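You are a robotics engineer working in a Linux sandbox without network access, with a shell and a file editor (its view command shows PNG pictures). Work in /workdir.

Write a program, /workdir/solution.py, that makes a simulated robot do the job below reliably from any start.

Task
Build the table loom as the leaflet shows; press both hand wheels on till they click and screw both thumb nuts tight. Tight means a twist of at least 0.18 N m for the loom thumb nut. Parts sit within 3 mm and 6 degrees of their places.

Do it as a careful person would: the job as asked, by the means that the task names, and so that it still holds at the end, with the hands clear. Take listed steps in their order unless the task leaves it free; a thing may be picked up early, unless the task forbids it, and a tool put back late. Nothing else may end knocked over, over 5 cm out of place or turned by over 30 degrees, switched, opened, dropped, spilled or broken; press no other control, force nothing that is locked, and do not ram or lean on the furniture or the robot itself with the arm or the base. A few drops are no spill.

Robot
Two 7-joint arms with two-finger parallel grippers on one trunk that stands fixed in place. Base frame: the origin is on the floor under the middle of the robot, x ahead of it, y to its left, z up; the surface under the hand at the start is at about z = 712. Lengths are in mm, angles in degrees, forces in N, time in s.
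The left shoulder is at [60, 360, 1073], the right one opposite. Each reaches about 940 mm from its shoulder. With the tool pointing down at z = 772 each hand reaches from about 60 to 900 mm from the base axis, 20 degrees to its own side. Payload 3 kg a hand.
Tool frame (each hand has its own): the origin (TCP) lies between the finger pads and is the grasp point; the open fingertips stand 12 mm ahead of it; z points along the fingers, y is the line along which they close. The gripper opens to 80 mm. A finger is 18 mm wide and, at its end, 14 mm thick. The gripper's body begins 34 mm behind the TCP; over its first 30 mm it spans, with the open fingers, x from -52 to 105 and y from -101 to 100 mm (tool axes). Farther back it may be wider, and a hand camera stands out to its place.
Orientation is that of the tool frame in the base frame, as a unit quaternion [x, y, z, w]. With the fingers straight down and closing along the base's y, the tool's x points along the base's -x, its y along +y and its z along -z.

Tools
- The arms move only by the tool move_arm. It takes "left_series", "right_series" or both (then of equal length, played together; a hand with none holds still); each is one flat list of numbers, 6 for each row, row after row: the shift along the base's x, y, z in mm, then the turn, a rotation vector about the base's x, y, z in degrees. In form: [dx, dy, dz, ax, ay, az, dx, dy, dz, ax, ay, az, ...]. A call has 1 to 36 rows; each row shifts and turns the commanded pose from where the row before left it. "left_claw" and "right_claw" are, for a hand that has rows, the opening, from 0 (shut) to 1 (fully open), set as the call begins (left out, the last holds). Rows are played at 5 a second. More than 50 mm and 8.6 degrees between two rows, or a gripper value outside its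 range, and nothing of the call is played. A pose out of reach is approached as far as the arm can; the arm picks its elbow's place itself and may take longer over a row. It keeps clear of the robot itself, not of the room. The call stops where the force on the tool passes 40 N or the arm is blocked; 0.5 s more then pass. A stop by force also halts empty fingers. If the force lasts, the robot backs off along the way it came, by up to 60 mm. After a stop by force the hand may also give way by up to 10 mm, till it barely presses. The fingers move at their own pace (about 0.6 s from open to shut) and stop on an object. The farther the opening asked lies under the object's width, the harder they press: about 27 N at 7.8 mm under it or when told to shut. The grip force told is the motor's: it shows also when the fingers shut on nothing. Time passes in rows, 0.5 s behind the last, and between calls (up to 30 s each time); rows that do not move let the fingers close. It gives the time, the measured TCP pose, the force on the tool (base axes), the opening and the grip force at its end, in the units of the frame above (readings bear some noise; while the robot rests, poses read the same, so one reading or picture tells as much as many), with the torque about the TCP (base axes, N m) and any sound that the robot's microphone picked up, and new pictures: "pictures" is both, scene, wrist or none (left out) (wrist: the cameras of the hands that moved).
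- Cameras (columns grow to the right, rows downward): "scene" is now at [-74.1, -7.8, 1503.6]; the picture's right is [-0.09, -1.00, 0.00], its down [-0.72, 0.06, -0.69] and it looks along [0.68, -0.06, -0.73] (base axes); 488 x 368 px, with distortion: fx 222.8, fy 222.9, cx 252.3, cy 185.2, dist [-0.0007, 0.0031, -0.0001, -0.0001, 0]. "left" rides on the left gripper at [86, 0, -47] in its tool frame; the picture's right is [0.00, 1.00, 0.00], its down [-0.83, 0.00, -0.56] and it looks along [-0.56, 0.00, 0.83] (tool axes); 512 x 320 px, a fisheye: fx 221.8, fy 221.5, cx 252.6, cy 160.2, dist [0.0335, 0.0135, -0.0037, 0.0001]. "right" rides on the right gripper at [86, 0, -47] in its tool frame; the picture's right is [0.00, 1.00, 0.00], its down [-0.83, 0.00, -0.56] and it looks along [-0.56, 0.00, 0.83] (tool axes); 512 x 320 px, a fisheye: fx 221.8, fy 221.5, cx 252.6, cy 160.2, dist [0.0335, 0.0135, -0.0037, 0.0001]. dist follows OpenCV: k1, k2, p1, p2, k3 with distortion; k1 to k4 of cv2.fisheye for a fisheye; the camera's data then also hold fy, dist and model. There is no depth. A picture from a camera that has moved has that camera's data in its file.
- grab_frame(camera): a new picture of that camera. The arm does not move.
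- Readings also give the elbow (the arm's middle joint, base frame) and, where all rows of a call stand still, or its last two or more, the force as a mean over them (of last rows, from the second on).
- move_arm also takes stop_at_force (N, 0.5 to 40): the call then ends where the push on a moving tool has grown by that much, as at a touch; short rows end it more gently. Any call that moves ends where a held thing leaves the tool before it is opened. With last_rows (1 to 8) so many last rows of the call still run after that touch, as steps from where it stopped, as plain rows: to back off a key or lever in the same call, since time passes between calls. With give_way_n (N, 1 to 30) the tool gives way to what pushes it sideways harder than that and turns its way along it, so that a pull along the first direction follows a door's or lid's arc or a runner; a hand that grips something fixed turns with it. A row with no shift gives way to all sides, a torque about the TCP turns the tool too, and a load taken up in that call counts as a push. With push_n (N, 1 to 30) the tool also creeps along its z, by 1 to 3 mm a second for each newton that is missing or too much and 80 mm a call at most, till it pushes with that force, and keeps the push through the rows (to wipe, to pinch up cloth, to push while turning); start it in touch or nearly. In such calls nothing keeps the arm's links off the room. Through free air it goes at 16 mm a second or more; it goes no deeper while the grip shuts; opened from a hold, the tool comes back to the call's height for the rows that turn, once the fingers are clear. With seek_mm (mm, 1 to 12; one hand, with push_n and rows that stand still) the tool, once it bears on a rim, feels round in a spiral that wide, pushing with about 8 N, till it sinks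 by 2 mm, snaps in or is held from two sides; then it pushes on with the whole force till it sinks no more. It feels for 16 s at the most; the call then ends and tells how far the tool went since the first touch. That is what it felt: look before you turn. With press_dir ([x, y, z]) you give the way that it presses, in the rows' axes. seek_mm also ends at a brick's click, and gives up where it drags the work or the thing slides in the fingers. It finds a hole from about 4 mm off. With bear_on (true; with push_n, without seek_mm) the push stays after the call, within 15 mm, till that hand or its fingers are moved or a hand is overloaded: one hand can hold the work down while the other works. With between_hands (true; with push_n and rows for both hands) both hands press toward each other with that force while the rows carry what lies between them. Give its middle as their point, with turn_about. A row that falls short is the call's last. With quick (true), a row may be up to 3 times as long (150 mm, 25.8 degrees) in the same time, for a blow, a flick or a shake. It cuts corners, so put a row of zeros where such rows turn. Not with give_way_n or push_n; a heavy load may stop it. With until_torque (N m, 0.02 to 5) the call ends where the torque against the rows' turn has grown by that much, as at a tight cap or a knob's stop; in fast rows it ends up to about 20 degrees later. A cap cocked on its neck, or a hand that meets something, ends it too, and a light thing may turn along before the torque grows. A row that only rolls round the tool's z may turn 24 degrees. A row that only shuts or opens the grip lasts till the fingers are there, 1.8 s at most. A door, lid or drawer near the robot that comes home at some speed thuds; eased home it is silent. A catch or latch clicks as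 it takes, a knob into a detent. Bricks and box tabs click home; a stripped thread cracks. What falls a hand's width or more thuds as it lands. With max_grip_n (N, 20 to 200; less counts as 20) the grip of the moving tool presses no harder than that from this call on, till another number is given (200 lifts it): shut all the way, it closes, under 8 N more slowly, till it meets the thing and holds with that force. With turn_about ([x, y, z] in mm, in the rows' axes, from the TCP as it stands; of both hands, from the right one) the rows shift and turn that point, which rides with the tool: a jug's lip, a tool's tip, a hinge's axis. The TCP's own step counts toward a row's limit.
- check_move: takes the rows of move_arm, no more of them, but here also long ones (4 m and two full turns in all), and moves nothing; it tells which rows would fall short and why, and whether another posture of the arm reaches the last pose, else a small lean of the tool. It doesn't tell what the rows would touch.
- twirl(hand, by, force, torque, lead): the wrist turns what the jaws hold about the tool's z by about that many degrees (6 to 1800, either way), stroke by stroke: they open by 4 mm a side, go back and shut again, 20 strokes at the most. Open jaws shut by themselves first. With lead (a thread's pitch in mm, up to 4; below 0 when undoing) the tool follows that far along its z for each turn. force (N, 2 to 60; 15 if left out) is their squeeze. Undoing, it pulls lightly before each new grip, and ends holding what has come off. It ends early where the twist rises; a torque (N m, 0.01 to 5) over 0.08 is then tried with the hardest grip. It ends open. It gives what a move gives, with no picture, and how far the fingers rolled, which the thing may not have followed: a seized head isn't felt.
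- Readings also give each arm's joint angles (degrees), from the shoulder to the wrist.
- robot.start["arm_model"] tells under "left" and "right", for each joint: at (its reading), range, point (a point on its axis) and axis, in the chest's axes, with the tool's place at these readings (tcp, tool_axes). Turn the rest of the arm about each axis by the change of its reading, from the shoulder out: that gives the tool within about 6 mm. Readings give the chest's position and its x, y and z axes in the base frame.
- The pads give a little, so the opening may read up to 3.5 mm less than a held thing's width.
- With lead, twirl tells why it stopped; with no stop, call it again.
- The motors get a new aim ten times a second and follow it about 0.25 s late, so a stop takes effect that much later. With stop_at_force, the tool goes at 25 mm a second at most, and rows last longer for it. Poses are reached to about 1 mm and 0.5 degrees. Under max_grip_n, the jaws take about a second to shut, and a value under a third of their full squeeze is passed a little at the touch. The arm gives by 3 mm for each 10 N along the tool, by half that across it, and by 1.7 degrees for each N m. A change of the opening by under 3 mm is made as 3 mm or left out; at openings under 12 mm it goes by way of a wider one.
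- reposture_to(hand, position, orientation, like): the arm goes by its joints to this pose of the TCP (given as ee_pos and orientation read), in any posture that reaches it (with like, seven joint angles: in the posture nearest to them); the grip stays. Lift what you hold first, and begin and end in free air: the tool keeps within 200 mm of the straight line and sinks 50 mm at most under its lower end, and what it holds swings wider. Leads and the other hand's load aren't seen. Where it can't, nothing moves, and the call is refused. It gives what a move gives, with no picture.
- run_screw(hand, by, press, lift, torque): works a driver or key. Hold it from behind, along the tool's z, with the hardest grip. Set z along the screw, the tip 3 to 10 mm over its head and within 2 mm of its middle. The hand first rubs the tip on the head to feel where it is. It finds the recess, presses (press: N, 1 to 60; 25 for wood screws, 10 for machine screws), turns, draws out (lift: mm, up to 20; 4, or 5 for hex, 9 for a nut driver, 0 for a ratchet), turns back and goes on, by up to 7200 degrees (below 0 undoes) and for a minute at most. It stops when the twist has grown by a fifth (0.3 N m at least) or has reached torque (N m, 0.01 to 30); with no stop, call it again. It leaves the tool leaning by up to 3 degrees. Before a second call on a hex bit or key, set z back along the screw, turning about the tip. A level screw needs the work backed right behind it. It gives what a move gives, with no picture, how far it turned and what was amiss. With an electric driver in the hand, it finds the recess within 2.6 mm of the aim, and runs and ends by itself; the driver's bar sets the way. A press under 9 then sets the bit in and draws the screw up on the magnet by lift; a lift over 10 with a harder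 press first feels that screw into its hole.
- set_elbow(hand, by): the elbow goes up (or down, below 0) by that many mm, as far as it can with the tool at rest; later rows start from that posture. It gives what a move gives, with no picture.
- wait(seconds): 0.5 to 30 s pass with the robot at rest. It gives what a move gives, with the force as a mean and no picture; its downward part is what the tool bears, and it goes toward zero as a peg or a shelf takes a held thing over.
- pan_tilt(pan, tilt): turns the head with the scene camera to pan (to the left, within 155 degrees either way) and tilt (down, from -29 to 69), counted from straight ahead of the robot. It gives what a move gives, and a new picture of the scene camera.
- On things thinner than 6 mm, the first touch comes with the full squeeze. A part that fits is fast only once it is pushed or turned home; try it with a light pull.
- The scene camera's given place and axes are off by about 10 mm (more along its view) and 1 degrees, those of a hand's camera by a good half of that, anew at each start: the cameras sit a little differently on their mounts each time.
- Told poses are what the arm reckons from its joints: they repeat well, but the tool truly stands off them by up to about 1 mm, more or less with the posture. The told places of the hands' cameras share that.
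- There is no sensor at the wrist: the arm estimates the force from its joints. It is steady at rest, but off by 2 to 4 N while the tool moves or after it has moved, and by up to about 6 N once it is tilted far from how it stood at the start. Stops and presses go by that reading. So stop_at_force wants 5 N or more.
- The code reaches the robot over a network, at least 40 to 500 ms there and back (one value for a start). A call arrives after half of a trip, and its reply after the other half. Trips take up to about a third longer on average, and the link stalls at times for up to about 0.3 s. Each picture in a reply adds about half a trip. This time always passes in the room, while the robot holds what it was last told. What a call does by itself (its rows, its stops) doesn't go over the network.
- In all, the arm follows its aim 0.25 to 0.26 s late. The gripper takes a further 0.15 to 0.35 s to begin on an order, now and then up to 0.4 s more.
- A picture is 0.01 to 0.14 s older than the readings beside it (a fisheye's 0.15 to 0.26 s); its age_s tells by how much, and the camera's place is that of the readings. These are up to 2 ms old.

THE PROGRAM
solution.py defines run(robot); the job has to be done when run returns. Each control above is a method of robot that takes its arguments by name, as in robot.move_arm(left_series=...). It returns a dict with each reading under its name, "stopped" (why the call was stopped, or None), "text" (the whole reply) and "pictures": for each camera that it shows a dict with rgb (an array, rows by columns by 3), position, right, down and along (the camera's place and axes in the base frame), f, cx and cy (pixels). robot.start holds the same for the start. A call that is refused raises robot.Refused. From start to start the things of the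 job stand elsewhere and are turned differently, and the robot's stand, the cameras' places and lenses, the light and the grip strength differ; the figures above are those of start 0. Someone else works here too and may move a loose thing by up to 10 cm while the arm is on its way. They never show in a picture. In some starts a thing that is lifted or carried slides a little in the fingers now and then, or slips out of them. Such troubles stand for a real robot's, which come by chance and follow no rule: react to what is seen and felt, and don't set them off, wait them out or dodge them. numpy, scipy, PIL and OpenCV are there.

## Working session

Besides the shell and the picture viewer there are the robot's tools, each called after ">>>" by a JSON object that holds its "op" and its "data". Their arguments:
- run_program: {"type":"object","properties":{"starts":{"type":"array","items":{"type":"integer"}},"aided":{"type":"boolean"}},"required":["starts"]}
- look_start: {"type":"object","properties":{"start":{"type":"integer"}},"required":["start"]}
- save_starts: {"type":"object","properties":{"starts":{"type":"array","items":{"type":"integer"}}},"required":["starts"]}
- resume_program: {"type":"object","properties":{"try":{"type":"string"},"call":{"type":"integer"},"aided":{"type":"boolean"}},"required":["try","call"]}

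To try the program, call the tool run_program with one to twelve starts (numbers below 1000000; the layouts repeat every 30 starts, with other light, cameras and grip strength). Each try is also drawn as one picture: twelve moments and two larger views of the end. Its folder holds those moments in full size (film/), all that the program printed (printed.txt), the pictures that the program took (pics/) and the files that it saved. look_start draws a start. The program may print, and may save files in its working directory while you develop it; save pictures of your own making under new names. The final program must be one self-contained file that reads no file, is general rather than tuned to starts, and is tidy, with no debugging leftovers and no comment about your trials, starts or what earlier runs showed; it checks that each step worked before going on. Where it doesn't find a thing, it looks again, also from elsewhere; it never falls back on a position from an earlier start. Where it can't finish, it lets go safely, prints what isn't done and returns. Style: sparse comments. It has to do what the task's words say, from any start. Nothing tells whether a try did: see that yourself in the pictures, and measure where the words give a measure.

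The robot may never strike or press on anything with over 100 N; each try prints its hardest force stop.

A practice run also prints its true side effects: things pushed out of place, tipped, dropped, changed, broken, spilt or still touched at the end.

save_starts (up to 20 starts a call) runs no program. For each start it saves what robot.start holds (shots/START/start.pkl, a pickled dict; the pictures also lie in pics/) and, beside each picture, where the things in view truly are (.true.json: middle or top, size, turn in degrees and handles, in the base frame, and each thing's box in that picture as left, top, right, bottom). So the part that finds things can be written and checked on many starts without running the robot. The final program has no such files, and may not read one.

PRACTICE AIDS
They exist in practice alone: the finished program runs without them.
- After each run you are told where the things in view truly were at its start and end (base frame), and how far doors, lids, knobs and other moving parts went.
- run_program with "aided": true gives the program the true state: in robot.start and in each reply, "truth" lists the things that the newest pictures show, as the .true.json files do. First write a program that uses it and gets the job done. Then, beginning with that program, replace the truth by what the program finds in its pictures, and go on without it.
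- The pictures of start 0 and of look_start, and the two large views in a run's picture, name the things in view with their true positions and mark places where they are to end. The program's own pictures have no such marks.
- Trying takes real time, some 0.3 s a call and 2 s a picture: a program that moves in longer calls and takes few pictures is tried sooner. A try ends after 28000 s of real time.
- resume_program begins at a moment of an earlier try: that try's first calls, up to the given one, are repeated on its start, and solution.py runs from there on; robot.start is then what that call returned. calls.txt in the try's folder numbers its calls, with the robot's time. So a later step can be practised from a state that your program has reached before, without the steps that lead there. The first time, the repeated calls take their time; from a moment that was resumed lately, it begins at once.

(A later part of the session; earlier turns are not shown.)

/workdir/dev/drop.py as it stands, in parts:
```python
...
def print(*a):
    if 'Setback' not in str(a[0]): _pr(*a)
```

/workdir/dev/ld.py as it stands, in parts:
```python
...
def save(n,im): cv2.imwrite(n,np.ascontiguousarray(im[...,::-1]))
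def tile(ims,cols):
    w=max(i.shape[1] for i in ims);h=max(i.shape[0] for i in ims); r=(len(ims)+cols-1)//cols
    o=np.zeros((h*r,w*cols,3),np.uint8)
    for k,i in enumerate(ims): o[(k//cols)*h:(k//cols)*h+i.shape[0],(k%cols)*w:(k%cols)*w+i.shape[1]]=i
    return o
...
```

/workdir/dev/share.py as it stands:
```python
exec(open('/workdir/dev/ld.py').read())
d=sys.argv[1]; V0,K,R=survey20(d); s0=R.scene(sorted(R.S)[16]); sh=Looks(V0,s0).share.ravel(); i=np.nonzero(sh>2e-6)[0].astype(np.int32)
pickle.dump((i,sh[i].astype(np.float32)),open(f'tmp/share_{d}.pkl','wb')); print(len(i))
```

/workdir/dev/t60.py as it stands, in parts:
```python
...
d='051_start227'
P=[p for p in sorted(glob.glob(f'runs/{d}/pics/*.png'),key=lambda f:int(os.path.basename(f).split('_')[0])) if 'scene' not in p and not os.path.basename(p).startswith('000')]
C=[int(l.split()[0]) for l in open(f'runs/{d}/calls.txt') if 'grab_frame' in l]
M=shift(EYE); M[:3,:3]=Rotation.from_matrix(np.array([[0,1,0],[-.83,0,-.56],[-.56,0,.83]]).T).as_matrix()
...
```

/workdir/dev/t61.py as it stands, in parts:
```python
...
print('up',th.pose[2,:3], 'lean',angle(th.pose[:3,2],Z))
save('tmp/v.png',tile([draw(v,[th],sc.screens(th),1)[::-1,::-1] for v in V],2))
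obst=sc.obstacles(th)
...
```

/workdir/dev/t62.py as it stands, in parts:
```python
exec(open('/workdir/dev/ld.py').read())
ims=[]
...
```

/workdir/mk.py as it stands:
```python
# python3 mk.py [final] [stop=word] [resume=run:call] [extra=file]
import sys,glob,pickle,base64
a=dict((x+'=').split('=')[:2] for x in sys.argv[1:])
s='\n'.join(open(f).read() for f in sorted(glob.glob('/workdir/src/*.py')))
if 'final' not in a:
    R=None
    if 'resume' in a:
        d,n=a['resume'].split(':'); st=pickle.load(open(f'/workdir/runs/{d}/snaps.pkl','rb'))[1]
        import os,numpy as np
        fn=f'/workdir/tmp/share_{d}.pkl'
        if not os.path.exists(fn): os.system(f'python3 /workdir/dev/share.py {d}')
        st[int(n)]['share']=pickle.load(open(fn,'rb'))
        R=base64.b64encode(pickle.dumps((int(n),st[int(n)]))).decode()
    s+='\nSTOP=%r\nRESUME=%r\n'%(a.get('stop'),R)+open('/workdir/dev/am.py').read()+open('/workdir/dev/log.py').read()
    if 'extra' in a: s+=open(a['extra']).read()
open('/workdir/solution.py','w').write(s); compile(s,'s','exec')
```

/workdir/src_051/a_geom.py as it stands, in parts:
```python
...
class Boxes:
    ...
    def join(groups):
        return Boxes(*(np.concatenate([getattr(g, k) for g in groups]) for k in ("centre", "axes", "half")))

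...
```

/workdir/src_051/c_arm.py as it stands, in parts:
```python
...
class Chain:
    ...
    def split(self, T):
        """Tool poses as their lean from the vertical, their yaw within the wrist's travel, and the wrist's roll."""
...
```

```bash
cd /workdir && rm -rf src_053 && cp -r src src_053 && python3 mk.py final && cp solution.py solution_053.py && diff solution_051.py solution.py; awk 'length>130' solution.py | wc -l
```

```text
1084c1084,1088
< WHEEL_HOME, NUT_START, NUT_HOME = -81.5, 124.5, 118.5
---
> WHEEL_HOME, NUT_START, NUT_HOME, RAIL = -81.5, 124.5, 118.5, 76.0
> RELEASE, RISE, WRIST_ROOM = 7.0, 160.0, 105.0
> LOOSE = ("key", "nut", "shuttle")
> HEDDLES = ("blue heddle", "yellow heddle")
> TALL = ("side",) + HEDDLES
1119c1123,1124
<     "blue heddle": grasps((shift(0, 0, 76), 9.4, SLIGHT[1:-1], [0], [0], 0)),
---
>     **dict.fromkeys(HEDDLES, grasps(*[(shift(x, 0, RAIL), 9.4, SLIGHT[1:-1], [0], [0], SELDOM * abs(x) / 16)
>                                       for x in (0, -16, 16, -32, 32)])),
1136d1140
< GRASPS["yellow heddle"] = GRASPS["blue heddle"]
1140c1144,1145
<          "beam": ([0, -12, 12], [0, -20, 20]), "rod": ([0], [0, -20, 20]), "bar": ([0, -10, 10], [0])}
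---
>          "beam": ([0, -12, 12], [0, -20, 20]), "rod": ([0], [0, -20, 20]), "bar": ([0, -10, 10], [0]),
>          **dict.fromkeys(HEDDLES, ([0, -10, 10, -16, 16, -22, 22], [0]))}
1170c1175
< def squared(reach, hold):
---
> def squared(reach, hold, on_edge):
1172c1177,1178
<     T = shift(hold[:3, 3]) @ swing(reach[:3, 1], hold[:3, 1]) @ shift(-hold[:3, 3]) @ reach
---
>     pivot = hold[:3, 3] * (1, 1, not on_edge)
>     T = shift(pivot) @ swing(reach[:3, 1], hold[:3, 1]) @ shift(-pivot) @ reach
1254c1260,1263
<         obstacles, plain = self.obstacles(thing, until), shift(-thing.middle) @ thing.pose @ holds
---
>         # A leaning heddle is tipped up about its bottom edge.
>         on_edge = thing.kind in HEDDLES
>         pivot = thing.pose[:3, 3] if on_edge else thing.middle
>         obstacles, plain = self.obstacles(thing, until), shift(-pivot) @ thing.pose @ holds
1267c1276
<             poses = shift(thing.middle) @ turn(Z, skew) @ poses
---
>             poses = shift(pivot) @ turn(Z, skew) @ poses
1269c1278
<             breadth = (widths + 18 * np.sin(slant)) / np.cos(slant) + play
---
>             breadth = (widths + (2 * RAIL if on_edge else 18) * np.sin(slant)) / np.cos(slant) + play
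1270a1280,1281
>             if on_edge and roll:
>                 extra[np.abs(poses[:, 2, 1]) > np.abs(plain[:, 2, 1]) - 0.1] = np.inf
1358c1369,1370
<         for level, goals in self.stopovers(thing) if thing.kind in LOOSE else []:
---
>         astray = thing.kind in LOOSE or thing.kind in HEDDLES and angle(thing.origin[:3, 2], Z) > 8
>         for level, goals in self.stopovers(thing) if astray else []:
1400,1403d1411
< RELEASE, RISE, WRIST_ROOM = 7.0, 160.0, 105.0
< LOOSE = ("key", "nut", "shuttle")
< HEDDLES = ("blue heddle", "yellow heddle")
< TALL = ("side",) + HEDDLES
1718c1726
<         arm.hold = arm.first_hold = reach if arm.slid else squared(reach, move.hold)
---
>         arm.hold = arm.first_hold = reach if arm.slid else squared(reach, move.hold, thing.kind in HEDDLES)
0
```

>>> {"op": "run_program", "data": {"starts": [236,237,238,239,240,241,242,243,244,245,246,247]}}

```text
start 236: the program ran to its end; ended at 1254 s after 693 calls; force stops 0; side effects: none; picture: runs/053_start236/film.png
truly, at the start (base frame, mm): loom side middle [665.0, 235.0, 784.0], turned 0.0 degrees; loom side middle [665.0, 175.0, 784.0], turned 0.0 degrees; loom beam middle [727.0, -285.0, 731.0], turned -90.0 degrees; loom rod middle [735.0, -405.0, 726.0], turned -90.0 degrees; blue heddle middle [740.0, 115.0, 757.0], turned -90.0 degrees; loom beam middle [727.0, -345.0, 731.0], turned -90.0 degrees; loom rod middle [735.0, -455.0, 726.0], turned -90.0 degrees; yellow heddle middle [740.0, 60.0, 757.0], turned -90.0 degrees; bearing key middle [601.0, -68.0, 731.0], turned -116.0 degrees; bearing key middle [602.0, -9.0, 731.0], turned 149.0 degrees; bearing key middle [561.0, 36.0, 731.0], turned 142.0 degrees; bearing key middle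 [512.0, 118.0, 731.0], turned -163.0 degrees; loom top bar middle [543.0, -80.0, 731.0], turned 0.0 degrees; loom shuttle middle [575.0, -210.0, 726.0], turned -90.0 degrees; loom hand wheel middle [580.0, -284.0, 738.0], turned -90.0 degrees; loom thumb nut middle [613.0, -488.0, 724.0], turned 101.0 degrees
truly, at the end (base frame, mm): loom side middle [777.0, -110.0, 788.0], turned 90.0 degrees; loom side middle [658.0, -110.0, 788.0], turned 90.0 degrees; loom beam middle [711.0, -11.0, 762.0], turned -90.0 degrees; loom rod middle [717.0, -49.0, 774.0], turned 90.0 degrees; blue heddle middle [719.0, -94.0, 791.0], turned -90.0 degrees; loom beam middle [711.0, -210.0, 762.0], turned -90.0 degrees; loom rod middle [719.0, -172.0, 774.0], turned -90.0 degrees; yellow heddle middle [719.0, -126.0, 791.0], turned -90.0 degrees; bearing key middle [777.0, -9.0, 783.0], turned -90.0 degrees; bearing key middle [777.0, -210.0, 783.0], turned -90.0 degrees; bearing key middle [658.0, -11.0, 783.0], turned 90.0 degrees; bearing key middle [658.0, -210.0, 783.0], turned 90.0 degrees; loom top bar middle [717.0, -110.0, 839.0], turned 90.0 degrees; loom shuttle middle [718.0, -111.0, 847.0], turned -90.0 degrees; loom hand wheel middle [637.0, -11.0, 762.0], turned -90.0 degrees; loom thumb nut middle [658.0, -110.0, 850.0], turned 174.0 degrees
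The far nut bore 0.51 N m after 5.97 turns.
Setback: lost the nut.
The near nut bore 0.55 N m after 6.03 turns.
The loom is built.

start 237: the program ran to its end; ended at 1486 s after 766 calls; force stops 0; side effects: none; picture: runs/053_start237/film.png
truly, at the start (base frame, mm): loom side middle [665.0, 235.0, 784.0], turned 0.0 degrees; loom side middle [665.0, 175.0, 784.0], turned 0.0 degrees; loom beam middle [727.0, -285.0, 731.0], turned -90.0 degrees; loom rod middle [735.0, -405.0, 726.0], turned -90.0 degrees; blue heddle middle [740.0, 115.0, 757.0], turned -90.0 degrees; loom beam middle [727.0, -345.0, 731.0], turned -90.0 degrees; loom rod middle [735.0, -455.0, 726.0], turned -90.0 degrees; yellow heddle middle [740.0, 60.0, 757.0], turned -90.0 degrees; bearing key middle [587.0, 137.0, 731.0], turned 89.0 degrees; bearing key middle [630.0, 73.0, 731.0], turned -2.0 degrees; bearing key middle [499.0, 157.0, 725.0], turned -58.0 degrees; bearing key middle [622.0, -269.0, 731.0], turned 139.0 degrees; loom top bar middle [543.0, -80.0, 731.0], turned 0.0 degrees; loom shuttle middle [608.0, -178.0, 726.0], turned 167.0 degrees; loom hand wheel middle [580.0, -284.0, 738.0], turned -90.0 degrees; loom thumb nut middle [588.0, -480.0, 724.0], turned -29.0 degrees
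truly, at the end (base frame, mm): loom side middle [775.0, -109.0, 788.0], turned 90.0 degrees; loom side middle [655.0, -108.0, 788.0], turned 89.0 degrees; loom beam middle [709.0, -9.0, 762.0], turned -91.0 degrees; loom rod middle [716.0, -47.0, 774.0], turned -91.0 degrees; blue heddle middle [716.0, -93.0, 791.0], turned -91.0 degrees; loom beam middle [707.0, -208.0, 762.0], turned -91.0 degrees; loom rod middle [715.0, -170.0, 774.0], turned -91.0 degrees; yellow heddle middle [716.0, -124.0, 791.0], turned -91.0 degrees; bearing key middle [656.0, -8.0, 783.0], turned 89.0 degrees; bearing key middle [774.0, -209.0, 783.0], turned 90.0 degrees; bearing key middle [654.0, -208.0, 783.0], turned -91.0 degrees; bearing key middle [775.0, -10.0, 783.0], turned -90.0 degrees; loom top bar middle [716.0, -109.0, 839.0], turned -90.0 degrees; loom shuttle middle [715.0, -109.0, 847.0], turned 90.0 degrees; loom hand wheel middle [635.0, -7.0, 762.0], turned -91.0 degrees; loom thumb nut middle [655.0, -108.0, 850.0], turned 50.0 degrees
Setback: the right hand did not get through: out of reach.
The far nut bore 0.48 N m after 5.97 turns.
The near nut bore 0.49 N m after 6.00 turns.
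Setback: the shuttle is not as last seen.
Setback: lost the shuttle.
The loom is built.

start 238: the program ran to its end; ended at 2014 s after 974 calls; force stops 0; side effects: none; picture: runs/053_start238/film.png
truly, at the start (base frame, mm): loom side middle [665.0, 235.0, 784.0], turned 0.0 degrees; loom side middle [665.0, 175.0, 784.0], turned 0.0 degrees; loom beam middle [727.0, -285.0, 731.0], turned -90.0 degrees; loom rod middle [735.0, -405.0, 726.0], turned -90.0 degrees; blue heddle middle [740.0, 115.0, 757.0], turned -90.0 degrees; loom beam middle [727.0, -345.0, 731.0], turned -90.0 degrees; loom rod middle [735.0, -455.0, 726.0], turned -90.0 degrees; yellow heddle middle [740.0, 60.0, 757.0], turned -90.0 degrees; bearing key middle [495.0, 202.0, 725.0], turned 8.0 degrees; bearing key middle [598.0, -76.0, 731.0], turned 43.0 degrees; bearing key middle [569.0, 114.0, 731.0], turned -169.0 degrees; bearing key middle [525.0, 68.0, 731.0], turned -49.0 degrees; loom top bar middle [543.0, -80.0, 731.0], turned 0.0 degrees; loom shuttle middle [519.0, -238.0, 726.0], turned -62.0 degrees; loom hand wheel middle [580.0, -284.0, 738.0], turned -90.0 degrees; loom thumb nut middle [605.0, -182.0, 724.0], turned -13.0 degrees
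truly, at the end (base frame, mm): loom side middle [776.0, -110.0, 788.0], turned 90.0 degrees; loom side middle [656.0, -110.0, 788.0], turned -90.0 degrees; loom beam middle [709.0, -10.0, 762.0], turned -90.0 degrees; loom rod middle [715.0, -49.0, 774.0], turned 90.0 degrees; blue heddle middle [715.0, -94.0, 791.0], turned -90.0 degrees; loom beam middle [709.0, -210.0, 762.0], turned -90.0 degrees; loom rod middle [716.0, -172.0, 774.0], turned -90.0 degrees; yellow heddle middle [715.0, -127.0, 791.0], turned -90.0 degrees; bearing key middle [656.0, -210.0, 783.0], turned -90.0 degrees; bearing key middle [776.0, -11.0, 783.0], turned -90.0 degrees; bearing key middle [656.0, -10.0, 783.0], turned 90.0 degrees; bearing key middle [775.0, -210.0, 783.0], turned -90.0 degrees; loom top bar middle [716.0, -111.0, 839.0], turned 90.0 degrees; loom shuttle middle [716.0, -110.0, 847.0], turned 90.0 degrees; loom hand wheel middle [635.0, -10.0, 762.0], turned -90.0 degrees; loom thumb nut middle [776.0, -110.0, 850.0], turned -31.0 degrees
Setback: lost the yellow heddle.
Setback: the bar does not go in.
The far nut bore 0.38 N m after 5.97 turns.
The near nut bore 0.40 N m after 5.97 turns.
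Setback: the shuttle does not go in.
Setback: the shuttle does not go in.
The loom is built.

start 239: the program ran to its end; ended at 1691 s after 901 calls; force stops 0; side effects: none; picture: runs/053_start239/film.png
truly, at the start (base frame, mm): loom side middle [665.0, 235.0, 784.0], turned 0.0 degrees; loom side middle [665.0, 175.0, 784.0], turned 0.0 degrees; loom beam middle [727.0, -285.0, 731.0], turned -90.0 degrees; loom rod middle [735.0, -405.0, 726.0], turned -90.0 degrees; blue heddle middle [740.0, 115.0, 757.0], turned -90.0 degrees; loom beam middle [727.0, -345.0, 731.0], turned -90.0 degrees; loom rod middle [735.0, -455.0, 726.0], turned -90.0 degrees; yellow heddle middle [740.0, 60.0, 757.0], turned -90.0 degrees; bearing key middle [580.0, 58.0, 731.0], turned -84.0 degrees; bearing key middle [604.0, 8.0, 731.0], turned 139.0 degrees; bearing key middle [537.0, 96.0, 731.0], turned -145.0 degrees; bearing key middle [606.0, -44.0, 731.0], turned 155.0 degrees; loom top bar middle [543.0, -80.0, 731.0], turned 0.0 degrees; loom shuttle middle [535.0, -207.0, 726.0], turned -100.0 degrees; loom hand wheel middle [580.0, -284.0, 738.0], turned -90.0 degrees; loom thumb nut middle [515.0, -446.0, 724.0], turned -70.0 degrees
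truly, at the end (base frame, mm): loom side middle [784.0, -116.0, 788.0], turned 89.0 degrees; loom side middle [664.0, -114.0, 788.0], turned -91.0 degrees; loom beam middle [719.0, -15.0, 762.0], turned -91.0 degrees; loom rod middle [725.0, -54.0, 774.0], turned -91.0 degrees; blue heddle middle [724.0, -99.0, 791.0], turned -91.0 degrees; loom beam middle [715.0, -215.0, 762.0], turned -91.0 degrees; loom rod middle [723.0, -177.0, 774.0], turned -92.0 degrees; yellow heddle middle [723.0, -131.0, 791.0], turned -91.0 degrees; bearing key middle [666.0, -14.0, 783.0], turned -91.0 degrees; bearing key middle [781.0, -216.0, 783.0], turned -91.0 degrees; bearing key middle [661.0, -214.0, 783.0], turned -91.0 degrees; bearing key middle [786.0, -16.0, 783.0], turned 89.0 degrees; loom top bar middle [724.0, -115.0, 839.0], turned -91.0 degrees; loom shuttle middle [725.0, -115.0, 847.0], turned -91.0 degrees; loom hand wheel middle [600.0, 63.0, 734.0], turned 135.0 degrees; loom thumb nut middle [664.0, -114.0, 850.0], turned 84.0 degrees
The far nut bore 0.40 N m after 5.96 turns.
The near nut bore 0.54 N m after 5.99 turns.
Setback: the key does not sit right.
Setback: the key does not sit right.
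Setback: lost the key.
Setback: no grip on the key.
Setback: no grip on the key.
Setback: lost the key.
The loom is built.

start 240: the program ran to its end; ended at 2498 s after 1095 calls; force stops 1, the hardest at 40 N; side effects: none; picture: runs/053_start240/film.png
truly, at the start (base frame, mm): loom side middle [665.0, 235.0, 784.0], turned 0.0 degrees; loom side middle [665.0, 175.0, 784.0], turned 0.0 degrees; loom beam middle [727.0, -285.0, 731.0], turned -90.0 degrees; loom rod middle [735.0, -405.0, 726.0], turned -90.0 degrees; blue heddle middle [740.0, 115.0, 757.0], turned -90.0 degrees; loom beam middle [727.0, -345.0, 731.0], turned -90.0 degrees; loom rod middle [735.0, -455.0, 726.0], turned -90.0 degrees; yellow heddle middle [740.0, 60.0, 757.0], turned -90.0 degrees; bearing key middle [640.0, 97.0, 731.0], turned 103.0 degrees; bearing key middle [533.0, 31.0, 731.0], turned -11.0 degrees; bearing key middle [599.0, -38.0, 731.0], turned 64.0 degrees; bearing key middle [852.0, 13.0, 725.0], turned 146.0 degrees; loom top bar middle [543.0, -80.0, 731.0], turned 0.0 degrees; loom shuttle middle [499.0, -250.0, 724.0], turned -40.0 degrees; loom hand wheel middle [580.0, -284.0, 738.0], turned -90.0 degrees; loom thumb nut middle [630.0, -456.0, 724.0], turned 71.0 degrees
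truly, at the end (base frame, mm): loom side middle [777.0, -109.0, 788.0], turned 90.0 degrees; loom side middle [657.0, -109.0, 789.0], turned -90.0 degrees; loom beam middle [711.0, -9.0, 762.0], turned -90.0 degrees; loom rod middle [716.0, -48.0, 774.0], turned 90.0 degrees; blue heddle middle [717.0, -93.0, 792.0], turned -90.0 degrees; loom beam middle [709.0, -209.0, 762.0], turned -90.0 degrees; loom rod middle [717.0, -171.0, 774.0], turned -90.0 degrees; yellow heddle middle [717.0, -126.0, 792.0], turned -90.0 degrees; bearing key middle [776.0, -209.0, 783.0], turned -90.0 degrees; bearing key middle [657.0, -209.0, 783.0], turned 90.0 degrees; bearing key middle [691.0, -25.0, 777.0], turned 90.0 degrees; bearing key middle [746.0, -25.0, 777.0], turned -90.0 degrees; loom top bar middle [716.0, -109.0, 839.0], turned 90.0 degrees; loom shuttle middle [717.0, -109.0, 848.0], turned 90.0 degrees; loom hand wheel middle [638.0, -9.0, 762.0], turned -90.0 degrees; loom thumb nut middle [657.0, -109.0, 851.0], turned 52.0 degrees
The far nut bore 0.45 N m after 5.99 turns.
The near nut bore 0.49 N m after 6.13 turns.
Setback: the key does not sit right.
Setback: the key does not sit right.
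Setback: lost the key.
Setback: lost the key.
Setback: lost the key.
Setback: no way to take the key.
Setback: no way to take the key.
Setback: no way to take the key.
Setback: no way to take the key.
Setback: no way to take the key.
Setback: no way to take the key.
Setback: no way to take the key.
Setback: no way to take the key.
Setback: no way to take the key.
Setback: no way to take the key.
Setback: no way to take the key.
Setback: no way to take the key.
Setback: no way to take the key.
Setback: no way to take the key.
Setback: no way to take the key.
Setback: no way to take the key.
Not done: far left key, near left key.

start 241: the program ran to its end; ended at 1318 s after 678 calls; force stops 0; side effects: none; picture: runs/053_start241/film.png
truly, at the start (base frame, mm): loom side middle [665.0, 235.0, 784.0], turned 0.0 degrees; loom side middle [665.0, 175.0, 784.0], turned 0.0 degrees; loom beam middle [727.0, -285.0, 731.0], turned -90.0 degrees; loom rod middle [735.0, -405.0, 726.0], turned -90.0 degrees; blue heddle middle [740.0, 115.0, 757.0], turned -90.0 degrees; loom beam middle [727.0, -345.0, 731.0], turned -90.0 degrees; loom rod middle [735.0, -455.0, 726.0], turned -90.0 degrees; yellow heddle middle [740.0, 60.0, 757.0], turned -90.0 degrees; bearing key middle [614.0, 306.0, 721.0], turned 4.0 degrees; bearing key middle [632.0, 206.0, 731.0], turned 1.0 degrees; bearing key middle [578.0, 67.0, 731.0], turned 150.0 degrees; bearing key middle [604.0, -132.0, 731.0], turned -47.0 degrees; loom top bar middle [543.0, -80.0, 731.0], turned 0.0 degrees; loom shuttle middle [511.0, 103.0, 726.0], turned -11.0 degrees; loom hand wheel middle [580.0, -284.0, 738.0], turned -90.0 degrees; loom thumb nut middle [544.0, -424.0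, 724.0], turned 41.0 degrees
truly, at the end (base frame, mm): loom side middle [776.0, -111.0, 788.0], turned 90.0 degrees; loom side middle [656.0, -110.0, 788.0], turned -90.0 degrees; loom beam middle [709.0, -11.0, 762.0], turned -90.0 degrees; loom rod middle [716.0, -49.0, 774.0], turned 89.0 degrees; blue heddle middle [717.0, -95.0, 791.0], turned -90.0 degrees; loom beam middle [707.0, -210.0, 762.0], turned -91.0 degrees; loom rod middle [716.0, -173.0, 774.0], turned -90.0 degrees; yellow heddle middle [717.0, -126.0, 791.0], turned -90.0 degrees; bearing key middle [775.0, -210.0, 783.0], turned -90.0 degrees; bearing key middle [657.0, -10.0, 783.0], turned -91.0 degrees; bearing key middle [655.0, -210.0, 783.0], turned -90.0 degrees; bearing key middle [776.0, -11.0, 783.0], turned 90.0 degrees; loom top bar middle [716.0, -111.0, 839.0], turned 89.0 degrees; loom shuttle middle [717.0, -111.0, 847.0], turned 90.0 degrees; loom hand wheel middle [635.0, -10.0, 762.0], turned -90.0 degrees; loom thumb nut middle [656.0, -110.0, 850.0], turned 113.0 degrees
The far nut bore 0.38 N m after 6.01 turns.
The near nut bore 0.50 N m after 6.01 turns.
The loom is built.

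start 242: the program ran to its end; ended at 1529 s after 828 calls; force stops 0; side effects: none; picture: runs/053_start242/film.png
truly, at the start (base frame, mm): loom side middle [665.0, 235.0, 784.0], turned 0.0 degrees; loom side middle [665.0, 175.0, 784.0], turned 0.0 degrees; loom beam middle [727.0, -284.0, 731.0], turned -90.0 degrees; loom rod middle [735.0, -404.0, 726.0], turned -90.0 degrees; blue heddle middle [740.0, 115.0, 757.0], turned -90.0 degrees; loom beam middle [727.0, -344.0, 731.0], turned -90.0 degrees; loom rod middle [735.0, -454.0, 726.0], turned -90.0 degrees; yellow heddle middle [740.0, 60.0, 757.0], turned -90.0 degrees; bearing key middle [645.0, 108.0, 731.0], turned -70.0 degrees; bearing key middle [833.0, 42.0, 725.0], turned 0.0 degrees; bearing key middle [516.0, 120.0, 731.0], turned -105.0 degrees; bearing key middle [652.0, 300.0, 725.0], turned 153.0 degrees; loom top bar middle [543.0, -80.0, 731.0], turned 0.0 degrees; loom shuttle middle [513.0, -243.0, 726.0], turned -13.0 degrees; loom hand wheel middle [580.0, -284.0, 738.0], turned -90.0 degrees; loom thumb nut middle [512.0, -343.0, 724.0], turned 123.0 degrees
truly, at the end (base frame, mm): loom side middle [777.0, -111.0, 788.0], turned 90.0 degrees; loom side middle [658.0, -111.0, 788.0], turned -90.0 degrees; loom beam middle [711.0, -11.0, 762.0], turned -90.0 degrees; loom rod middle [719.0, -49.0, 774.0], turned -90.0 degrees; blue heddle middle [717.0, -94.0, 791.0], turned 90.0 degrees; loom beam middle [711.0, -210.0, 762.0], turned -90.0 degrees; loom rod middle [719.0, -172.0, 774.0], turned -90.0 degrees; yellow heddle middle [718.0, -126.0, 791.0], turned 90.0 degrees; bearing key middle [777.0, -211.0, 783.0], turned -90.0 degrees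; bearing key middle [658.0, -10.0, 783.0], turned 90.0 degrees; bearing key middle [658.0, -210.0, 783.0], turned -90.0 degrees; bearing key middle [777.0, -11.0, 783.0], turned -90.0 degrees; loom top bar middle [718.0, -111.0, 839.0], turned -89.0 degrees; loom shuttle middle [719.0, -111.0, 847.0], turned -90.0 degrees; loom hand wheel middle [637.0, -11.0, 762.0], turned -90.0 degrees; loom thumb nut middle [777.0, -111.0, 850.0], turned -133.0 degrees
Setback: the key is not as last seen.
Setback: lost the key.
Setback: lost the yellow heddle.
Setback: the yellow heddle does not go in.
Setback: lost the yellow heddle.
The far nut bore 0.42 N m after 6.04 turns.
The near nut bore 0.44 N m after 5.96 turns.
The loom is built.

start 243: the program ran to its end; ended at 1368 s after 726 calls; force stops 0; side effects: none; picture: runs/053_start243/film.png
truly, at the start (base frame, mm): loom side middle [665.0, 235.0, 784.0], turned 0.0 degrees; loom side middle [665.0, 175.0, 784.0], turned 0.0 degrees; loom beam middle [727.0, -285.0, 731.0], turned -90.0 degrees; loom rod middle [735.0, -405.0, 726.0], turned -90.0 degrees; blue heddle middle [740.0, 115.0, 757.0], turned -90.0 degrees; loom beam middle [727.0, -345.0, 731.0], turned -90.0 degrees; loom rod middle [735.0, -455.0, 726.0], turned -90.0 degrees; yellow heddle middle [740.0, 60.0, 757.0], turned -90.0 degrees; bearing key middle [615.0, 80.0, 731.0], turned 178.0 degrees; bearing key middle [611.0, -155.0, 731.0], turned -127.0 degrees; bearing key middle [511.0, 208.0, 731.0], turned -76.0 degrees; bearing key middle [589.0, 40.0, 731.0], turned 167.0 degrees; loom top bar middle [543.0, -80.0, 731.0], turned 0.0 degrees; loom shuttle middle [827.0, -182.0, 724.0], turned 178.0 degrees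; loom hand wheel middle [580.0, -284.0, 738.0], turned -90.0 degrees; loom thumb nut middle [621.0, -477.0, 724.0], turned 38.0 degrees
truly, at the end (base frame, mm): loom side middle [777.0, -110.0, 788.0], turned 90.0 degrees; loom side middle [657.0, -110.0, 788.0], turned 90.0 degrees; loom beam middle [710.0, -10.0, 762.0], turned -90.0 degrees; loom rod middle [716.0, -48.0, 774.0], turned 90.0 degrees; blue heddle middle [716.0, -94.0, 791.0], turned -90.0 degrees; loom beam middle [709.0, -210.0, 762.0], turned -90.0 degrees; loom rod middle [716.0, -172.0, 774.0], turned -90.0 degrees; yellow heddle middle [716.0, -126.0, 791.0], turned -89.0 degrees; bearing key middle [777.0, -10.0, 783.0], turned -90.0 degrees; bearing key middle [777.0, -209.0, 783.0], turned -90.0 degrees; bearing key middle [657.0, -11.0, 783.0], turned -90.0 degrees; bearing key middle [657.0, -210.0, 783.0], turned -90.0 degrees; loom top bar middle [716.0, -110.0, 839.0], turned 91.0 degrees; loom shuttle middle [717.0, -109.0, 847.0], turned 90.0 degrees; loom hand wheel middle [636.0, -10.0, 762.0], turned -90.0 degrees; loom thumb nut middle [657.0, -110.0, 850.0], turned 99.0 degrees
The far nut bore 0.39 N m after 6.01 turns.
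The near nut bore 0.34 N m after 6.00 turns.
Setback: the shuttle is not as last seen.
The loom is built.

start 244: the program ran to its end; ended at 1574 s after 723 calls; force stops 0; side effects: none; picture: runs/053_start244/film.png
truly, at the start (base frame, mm): loom side middle [665.0, 135.0, 784.0], turned 0.0 degrees; loom side middle [665.0, 75.0, 784.0], turned 0.0 degrees; loom beam middle [727.0, -384.0, 731.0], turned -90.0 degrees; loom rod middle [735.0, -504.0, 726.0], turned -90.0 degrees; blue heddle middle [740.0, 15.0, 757.0], turned -90.0 degrees; loom beam middle [727.0, -444.0, 731.0], turned -90.0 degrees; loom rod middle [735.0, -554.0, 726.0], turned -90.0 degrees; yellow heddle middle [740.0, -40.0, 757.0], turned -90.0 degrees; bearing key middle [585.0, -76.0, 731.0], turned 11.0 degrees; bearing key middle [496.0, 48.0, 725.0], turned 82.0 degrees; bearing key middle [513.0, -62.0, 731.0], turned -116.0 degrees; bearing key middle [828.0, -134.0, 725.0], turned -92.0 degrees; loom top bar middle [543.0, -180.0, 731.0], turned 0.0 degrees; loom shuttle middle [546.0, -548.0, 726.0], turned 56.0 degrees; loom hand wheel middle [580.0, -384.0, 738.0], turned -90.0 degrees; loom thumb nut middle [834.0, -571.0, 718.0], turned 144.0 degrees
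truly, at the end (base frame, mm): loom side middle [777.0, -209.0, 788.0], turned -90.0 degrees; loom side middle [658.0, -209.0, 788.0], turned -90.0 degrees; loom beam middle [711.0, -109.0, 762.0], turned -90.0 degrees; loom rod middle [718.0, -147.0, 774.0], turned 90.0 degrees; blue heddle middle [718.0, -193.0, 791.0], turned -90.0 degrees; loom beam middle [711.0, -309.0, 762.0], turned -90.0 degrees; loom rod middle [718.0, -271.0, 774.0], turned -90.0 degrees; yellow heddle middle [719.0, -225.0, 791.0], turned -90.0 degrees; bearing key middle [658.0, -110.0, 783.0], turned -90.0 degrees; bearing key middle [658.0, -309.0, 783.0], turned 90.0 degrees; bearing key middle [777.0, -309.0, 783.0], turned -90.0 degrees; bearing key middle [777.0, -109.0, 783.0], turned -90.0 degrees; loom top bar middle [717.0, -209.0, 839.0], turned 90.0 degrees; loom shuttle middle [718.0, -209.0, 847.0], turned -90.0 degrees; loom hand wheel middle [637.0, -109.0, 762.0], turned -90.0 degrees; loom thumb nut middle [658.0, -209.0, 850.0], turned 127.0 degrees
Setback: the blue heddle does not go in.
The far nut bore 0.35 N m after 6.00 turns.
The near nut bore 0.51 N m after 6.03 turns.
Setback: lost the shuttle.
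The loom is built.

start 245: the program ran to its end; ended at 1440 s after 775 calls; force stops 0; side effects: none; picture: runs/053_start245/film.png
truly, at the start (base frame, mm): loom side middle [665.0, 235.0, 784.0], turned 0.0 degrees; loom side middle [665.0, 175.0, 784.0], turned 0.0 degrees; loom beam middle [727.0, -285.0, 731.0], turned -90.0 degrees; loom rod middle [735.0, -405.0, 726.0], turned -90.0 degrees; blue heddle middle [740.0, 115.0, 757.0], turned -90.0 degrees; loom beam middle [727.0, -345.0, 731.0], turned -90.0 degrees; loom rod middle [735.0, -455.0, 726.0], turned -90.0 degrees; yellow heddle middle [740.0, 60.0, 757.0], turned -90.0 degrees; bearing key middle [596.0, 284.0, 725.0], turned 0.0 degrees; bearing key middle [501.0, 41.0, 725.0], turned -78.0 degrees; bearing key middle [689.0, 146.0, 731.0], turned -178.0 degrees; bearing key middle [835.0, 35.0, 725.0], turned 106.0 degrees; loom top bar middle [543.0, -80.0, 731.0], turned 0.0 degrees; loom shuttle middle [508.0, -210.0, 726.0], turned 40.0 degrees; loom hand wheel middle [580.0, -284.0, 738.0], turned -90.0 degrees; loom thumb nut middle [605.0, -430.0, 724.0], turned -90.0 degrees
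truly, at the end (base frame, mm): loom side middle [777.0, -108.0, 788.0], turned 90.0 degrees; loom side middle [658.0, -108.0, 789.0], turned -90.0 degrees; loom beam middle [710.0, -8.0, 762.0], turned -90.0 degrees; loom rod middle [717.0, -46.0, 774.0], turned 90.0 degrees; blue heddle middle [718.0, -92.0, 791.0], turned -90.0 degrees; loom beam middle [711.0, -208.0, 762.0], turned -90.0 degrees; loom rod middle [717.0, -170.0, 774.0], turned -90.0 degrees; yellow heddle middle [718.0, -124.0, 791.0], turned -90.0 degrees; bearing key middle [658.0, -8.0, 783.0], turned -90.0 degrees; bearing key middle [658.0, -208.0, 783.0], turned -90.0 degrees; bearing key middle [777.0, -8.0, 783.0], turned 90.0 degrees; bearing key middle [777.0, -207.0, 783.0], turned -90.0 degrees; loom top bar middle [717.0, -108.0, 839.0], turned 91.0 degrees; loom shuttle middle [716.0, -108.0, 847.0], turned -90.0 degrees; loom hand wheel middle [637.0, -8.0, 762.0], turned -90.0 degrees; loom thumb nut middle [658.0, -108.0, 850.0], turned -93.0 degrees
Setback: lost the side.
Setback: the key is not as last seen.
Setback: the key is not as last seen.
Setback: lost the rod.
The far nut bore 0.25 N m after 6.00 turns.
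The near nut bore 0.33 N m after 5.96 turns.
The loom is built.

start 246: the program ran to its end; ended at 1397 s after 737 calls; force stops 0; side effects: none; picture: runs/053_start246/film.png
truly, at the start (base frame, mm): loom side middle [665.0, 235.0, 784.0], turned 0.0 degrees; loom side middle [665.0, 175.0, 784.0], turned 0.0 degrees; loom beam middle [727.0, -285.0, 731.0], turned -90.0 degrees; loom rod middle [735.0, -405.0, 726.0], turned -90.0 degrees; blue heddle middle [740.0, 115.0, 757.0], turned -90.0 degrees; loom beam middle [727.0, -345.0, 731.0], turned -90.0 degrees; loom rod middle [735.0, -455.0, 726.0], turned -90.0 degrees; yellow heddle middle [740.0, 60.0, 757.0], turned -90.0 degrees; bearing key middle [630.0, 73.0, 731.0], turned 119.0 degrees; bearing key middle [514.0, 35.0, 731.0], turned -171.0 degrees; bearing key middle [585.0, 42.0, 731.0], turned -102.0 degrees; bearing key middle [595.0, -207.0, 731.0], turned 51.0 degrees; loom top bar middle [543.0, -80.0, 731.0], turned 0.0 degrees; loom shuttle middle [613.0, -286.0, 726.0], turned 179.0 degrees; loom hand wheel middle [580.0, -284.0, 738.0], turned -90.0 degrees; loom thumb nut middle [699.0, -498.0, 719.0], turned 1.0 degrees
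truly, at the end (base frame, mm): loom side middle [776.0, -110.0, 788.0], turned 90.0 degrees; loom side middle [657.0, -110.0, 788.0], turned -90.0 degrees; loom beam middle [710.0, -10.0, 762.0], turned -90.0 degrees; loom rod middle [717.0, -48.0, 774.0], turned -90.0 degrees; blue heddle middle [717.0, -95.0, 791.0], turned -90.0 degrees; loom beam middle [710.0, -210.0, 762.0], turned -90.0 degrees; loom rod middle [717.0, -172.0, 774.0], turned -90.0 degrees; yellow heddle middle [717.0, -127.0, 791.0], turned -90.0 degrees; bearing key middle [776.0, -210.0, 783.0], turned 90.0 degrees; bearing key middle [657.0, -11.0, 783.0], turned -90.0 degrees; bearing key middle [657.0, -210.0, 783.0], turned -90.0 degrees; bearing key middle [776.0, -10.0, 783.0], turned -90.0 degrees; loom top bar middle [717.0, -111.0, 839.0], turned -90.0 degrees; loom shuttle middle [718.0, -111.0, 847.0], turned 90.0 degrees; loom hand wheel middle [636.0, -11.0, 762.0], turned -90.0 degrees; loom thumb nut middle [657.0, -110.0, 850.0], turned 29.0 degrees
The far nut bore 0.50 N m after 5.97 turns.
The near nut bore 0.44 N m after 5.97 turns.
The loom is built.

start 247: the program ran to its end; ended at 1504 s after 848 calls; force stops 0; side effects: none; picture: runs/053_start247/film.png
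truly, at the start (base frame, mm): loom side middle [665.0, 235.0, 784.0], turned 0.0 degrees; loom side middle [665.0, 175.0, 784.0], turned 0.0 degrees; loom beam middle [727.0, -285.0, 731.0], turned -90.0 degrees; loom rod middle [735.0, -405.0, 726.0], turned -90.0 degrees; blue heddle middle [740.0, 115.0, 757.0], turned -90.0 degrees; loom beam middle [727.0, -345.0, 731.0], turned -90.0 degrees; loom rod middle [735.0, -455.0, 726.0], turned -90.0 degrees; yellow heddle middle [740.0, 60.0, 757.0], turned -90.0 degrees; bearing key middle [539.0, 81.0, 731.0], turned 37.0 degrees; bearing key middle [852.0, -131.0, 721.0], turned -84.0 degrees; bearing key middle [603.0, -41.0, 731.0], turned -47.0 degrees; bearing key middle [605.0, -140.0, 731.0], turned -24.0 degrees; loom top bar middle [543.0, -80.0, 731.0], turned 0.0 degrees; loom shuttle middle [562.0, -404.0, 726.0], turned -89.0 degrees; loom hand wheel middle [580.0, -284.0, 738.0], turned -90.0 degrees; loom thumb nut middle [499.0, -473.0, 719.0], turned -21.0 degrees
truly, at the end (base frame, mm): loom side middle [776.0, -110.0, 788.0], turned 90.0 degrees; loom side middle [657.0, -109.0, 788.0], turned -90.0 degrees; loom beam middle [710.0, -10.0, 762.0], turned -90.0 degrees; loom rod middle [717.0, -48.0, 774.0], turned 90.0 degrees; blue heddle middle [717.0, -93.0, 791.0], turned -90.0 degrees; loom beam middle [709.0, -209.0, 762.0], turned -91.0 degrees; loom rod middle [717.0, -172.0, 774.0], turned -90.0 degrees; yellow heddle middle [717.0, -125.0, 791.0], turned -90.0 degrees; bearing key middle [657.0, -209.0, 783.0], turned 90.0 degrees; bearing key middle [776.0, -210.0, 783.0], turned -90.0 degrees; bearing key middle [657.0, -9.0, 783.0], turned -90.0 degrees; bearing key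 middle [776.0, -10.0, 783.0], turned 90.0 degrees; loom top bar middle [717.0, -109.0, 839.0], turned 90.0 degrees; loom shuttle middle [716.0, -110.0, 847.0], turned 90.0 degrees; loom hand wheel middle [636.0, -9.0, 762.0], turned -90.0 degrees; loom thumb nut middle [657.0, -109.0, 850.0], turned 115.0 degrees
The far nut bore 0.41 N m after 6.01 turns.
Setback: the nut does not go in.
The near nut bore 0.48 N m after 6.01 turns.
Setback: the key does not sit right.
The loom is built.
```

```bash
cd /workdir && export OMP_NUM_THREADS=1 OPENBLAS_NUM_THREADS=1 && cat > dev/t65.py <<'E'
# python3 dev/t65.py RUN_startS from to [step] : pictures between two calls
exec(open('/workdir/dev/ld.py').read())
d=sys.argv[1]
P=[p for p in sorted(glob.glob(f'runs/{d}/pics/*.png'),key=lambda f:int(os.path.basename(f).split('_')[0])) if 'scene' not in p and not os.path.basename(p).startswith('000')]
C=[(int(l.split()[0]),float(l.split()[1])) for l in open(f'runs/{d}/calls.txt') if 'grab_frame' in l]
if len(sys.argv)==2: print(' '.join(f'{c}{os.path.basename(p).split("_")[1][0]}' for p,(c,t) in zip(P,C))); sys.exit()
N=[int(x) for x in sys.argv[2:]]; ims=[]
for p,(c,t) in zip(P,C):
    if c in N:
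        im=np.ascontiguousarray((255*(cv2.imread(p)[::-1,::-1,::-1]/255.)**.75).astype(np.uint8)); cv2.putText(im,f'{c} {t:.0f}s',(5,20),0,.6,(255,255,0),2); ims.append(im)
save('tmp/v.png',tile(ims,3))
E
for s in 053_start239 053_start240 053_start247 051_start228 051_start231; do echo $s; python3 dev/t65.py $s | cut -d' ' -f60-; done
```

```text
053_start239
226l 230l 234l 238r 246r 248r 253r 282r 290r 292r 297r 325r 331r 338r 346r 348r 353r 357r 365r 367r 371r 374l 382l 384l 395l 399r 407r 409r 419r 423r 430r 432r 437r 441r 443r 445r 452r 454r 458r 460r 534r 537r 539r 541r 547r 549r 554r 556r 631r 634r 636r 638r 646r 648r 657r 660r 664r 668r 670r 674r 678r 682r 684r 688r 692r 695r 697r 700r 704r 707r 718r 722r 727l 739l 741l 743l 746r 749r 751r 754l 756l 758l 761l 764l 766l 768l 770l 773r 775r 777r 779r 781r 783r 785r 787r 790r 793r 797r 805r 807r 813r 821r 823r 830l 836l 838l 843l 847l 851l 855r 862r 864r 875l 882l 884l 889l 891l 895l 898r 900r
053_start240
249l 254l 258r 266r 268r 272r 275r 283r 285r 294r 302r 304r 308r 313l 321l 323l 328l 332l 362r 370r 372r 377r 405r 411r 418r 426r 428r 432r 436r 444r 446r 450r 454r 462r 464r 474r 477r 485r 487r 497r 501r 508r 510r 512r 516r 520r 523r 525r 532r 534r 538r 540r 615r 617r 621r 625r 632r 634r 639r 641r 722r 725r 727r 729r 736r 738r 748r 751r 755r 759r 763r 767r 771r 775r 777r 781r 785r 789l 791l 793l 795l 797l 799l 802l 804l 806l 808l 810l 812l 815r 817r 819r 821r 823r 825r 827r 829r 832r 836r 839r 843l 845l 847l 849l 851l 853l 855l 857l 859l 861l 863l 866r 868r 870r 872r 874r 876r 878r 880r 882r 884r 886r 888r 891r 893r 896l 898l 901l 903l 905l 907l 910l 912l 915r 917r 919r 921r 923r 925r 927r 929r 932r 936r 940r 944r 946r 950r 952r 954r 959r 964r 968r 970r 974r 976r 978r 983r 987r 991r 995r 999r 1001r 1005r 1009r 1013r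 1015r 1017r 1022r 1026r 1030r 1034r 1038r 1042r 1044r 1048r 1050r 1054r 1056r 1060r 1064r 1066r 1071r 1075r 1079r 1083r 1087r 1089r 1093r
053_start247
244l 246l 251l 254r 256r 258r 266r 268r 273r 276r 284r 286r 290r 294r 302r 304r 309r 339r 347r 349r 354r 384r 390r 397r 405r 407r 412r 416r 424r 426r 430r 433l 441l 443l 454l 459r 467r 469r 480r 484r 491r 493r 497r 500r 502r 505r 512r 514r 520r 522r 595r 598r 600r 602r 608r 610r 613r 616r 619r 623r 626r 630r 633r 637r 640r 644r 647r 653r 655r 661r 665r 669r 676r 678r 684r 686r 759r 762r 764r 766r 774r 776r 786r 789r 793r 797r 801r 805r 809r 813r 815r 817r 823r 825r 829r 833r 837r 841r 845r 847r
051_start228
226r 254r 262r 264r 269r 297r 303r 310r 318r 320r 324r 328r 336r 338r 343r 346l 354l 356l 367l 372r 380r 382r 393r 397r 404r 406r 411r 415r 417r 419r 425r 427r 432r 434r 507r 510r 514r 518r 523r 525r 530r 532r 604r 607r 609r 611r 619r 621r 631r 634r 638r 642r 646r 650r 652r 656r 660r 665l 671l 673l 678l 680l 684l 687r 689r
051_start231
223r 225r 230r 260r 268r 270r 274r 303r 309r 316r 324r 326r 330r 334r 342r 344r 348r 352r 360r 362r 372r 375r 383r 385r 397r 401r 408r 410r 415r 419r 421r 423r 429r 431r 436r 438r 510r 513r 516r 519r 525r 527r 532r 534r 606r 609r 617r 619r 629r 632r 634r 636r 640r 644r 646r 650r 654r 658l 664l 666l 672l 674l 676l 680r 682r
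```

```bash
cd /workdir && export OMP_NUM_THREADS=1 OPENBLAS_NUM_THREADS=1 && python3 dev/t65.py 053_start239 338 432 460 534 556 631 648 660 664 668 670 674
```

```text
(no output)
```

View /workdir/tmp/v.png

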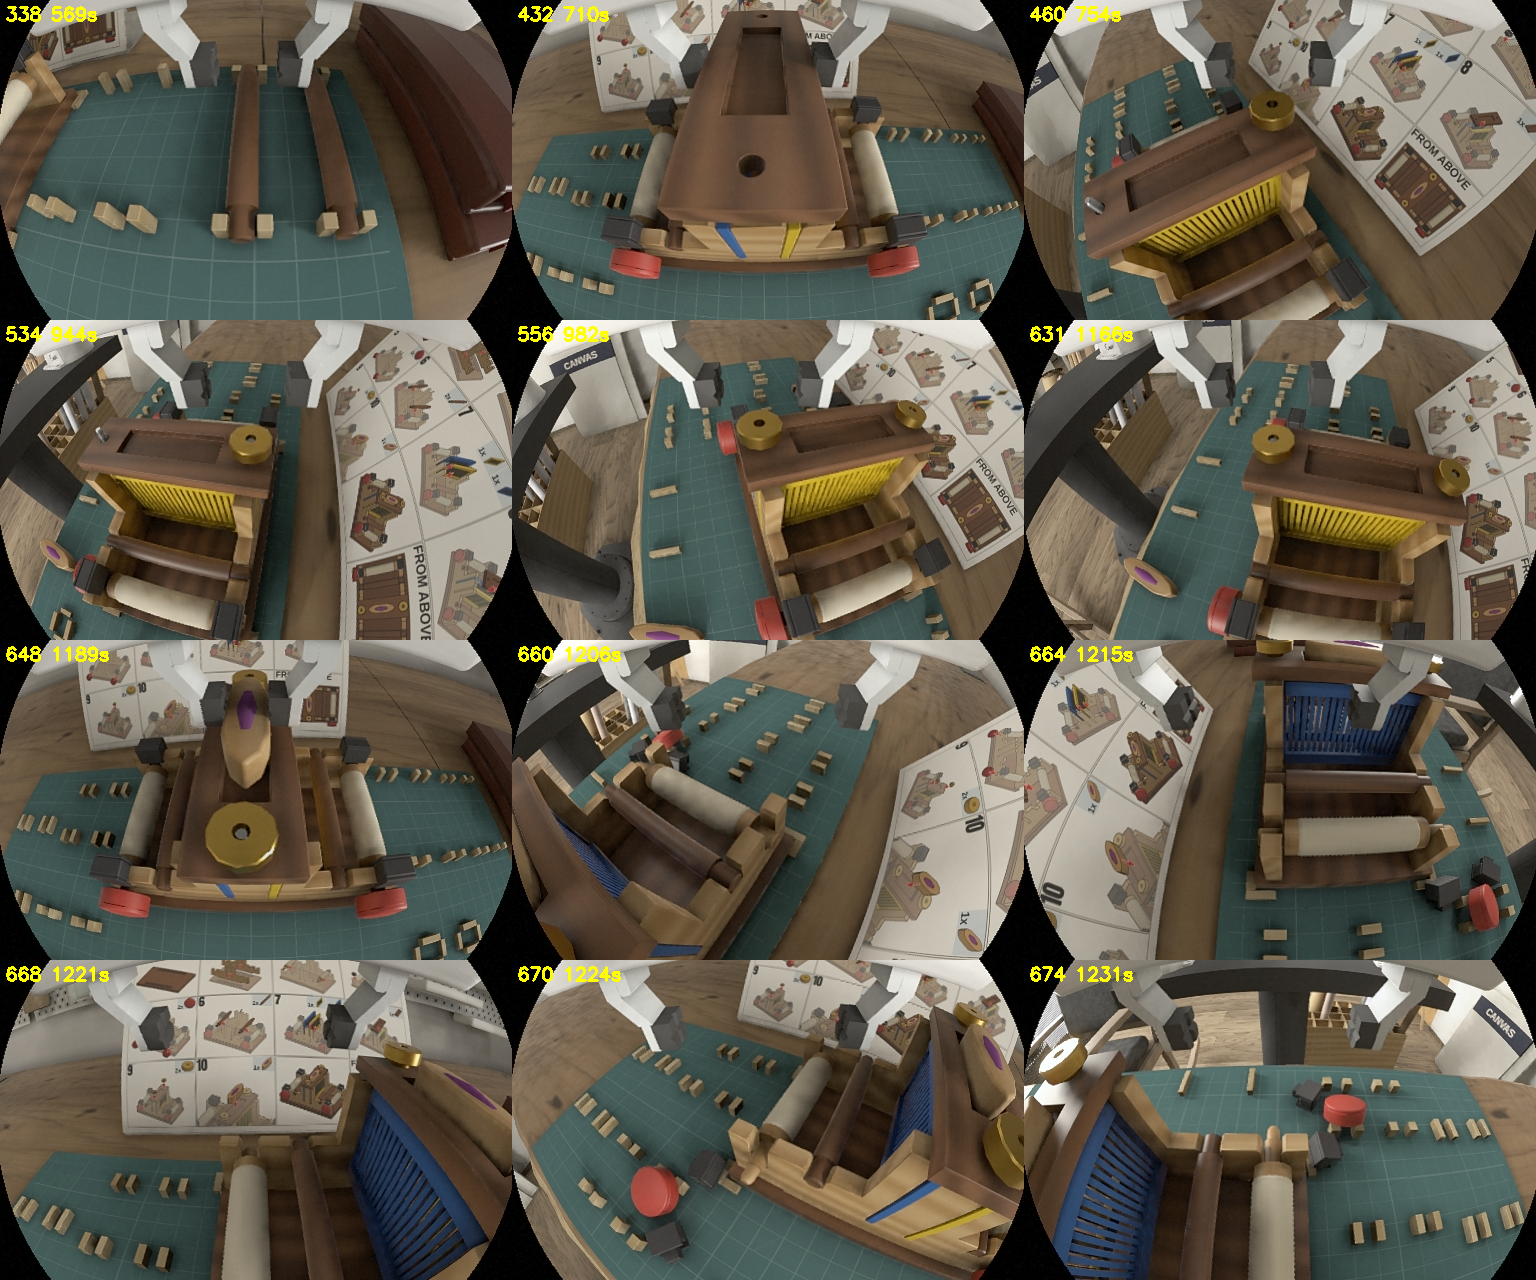

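```bash
cd /workdir && export OMP_NUM_THREADS=1 OPENBLAS_NUM_THREADS=1 && sed -n '647,661p' runs/053_start239/calls.txt | tr '\n' ';'; python3 - <<'E'
exec(open('/workdir/dev/ld.py').read())
ims=[]
for d,N in (('053_start239',(648,657,660)),('053_start240',(738,748,751)),('051_start228',(621,631,638)),('051_start231',(619,629,636)),('053_start247',(776,786,789))):
    P=[p for p in sorted(glob.glob(f'runs/{d}/pics/*.png'),key=lambda f:int(os.path.basename(f).split('_')[0])) if 'scene' not in p and not os.path.basename(p).startswith('000')]
    C=[(int(l.split()[0]),float(l.split()[1])) for l in open(f'runs/{d}/calls.txt') if 'grab_frame' in l]
    for p,(c,t) in zip(P,C):
        if c in N:
            im=np.ascontiguousarray((255*(cv2.imread(p)[::-1,::-1,::-1]/255.)**.75).astype(np.uint8)); cv2.putText(im,f'{d[-3:]} {c} {t:.0f}s',(5,20),0,.6,(255,255,0),2); ims.append(im)
save('tmp/v.png',tile(ims,3))
E
```

```text
647 1189.3 s move_arm;648 1189.4 s grab_frame;649 1190.4 s move_arm;650 1192.0 s move_arm;651 1193.6 s move_arm;652 1194.8 s move_arm;653 1196.2 s move_arm;654 1197.5 s move_arm;655 1199.0 s move_arm;656 1200.6 s move_arm;657 1200.7 s grab_frame;658 1204.8 s move_arm;659 1206.2 s move_arm;660 1206.3 s grab_frame;661 1207.6 s move_arm;
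```

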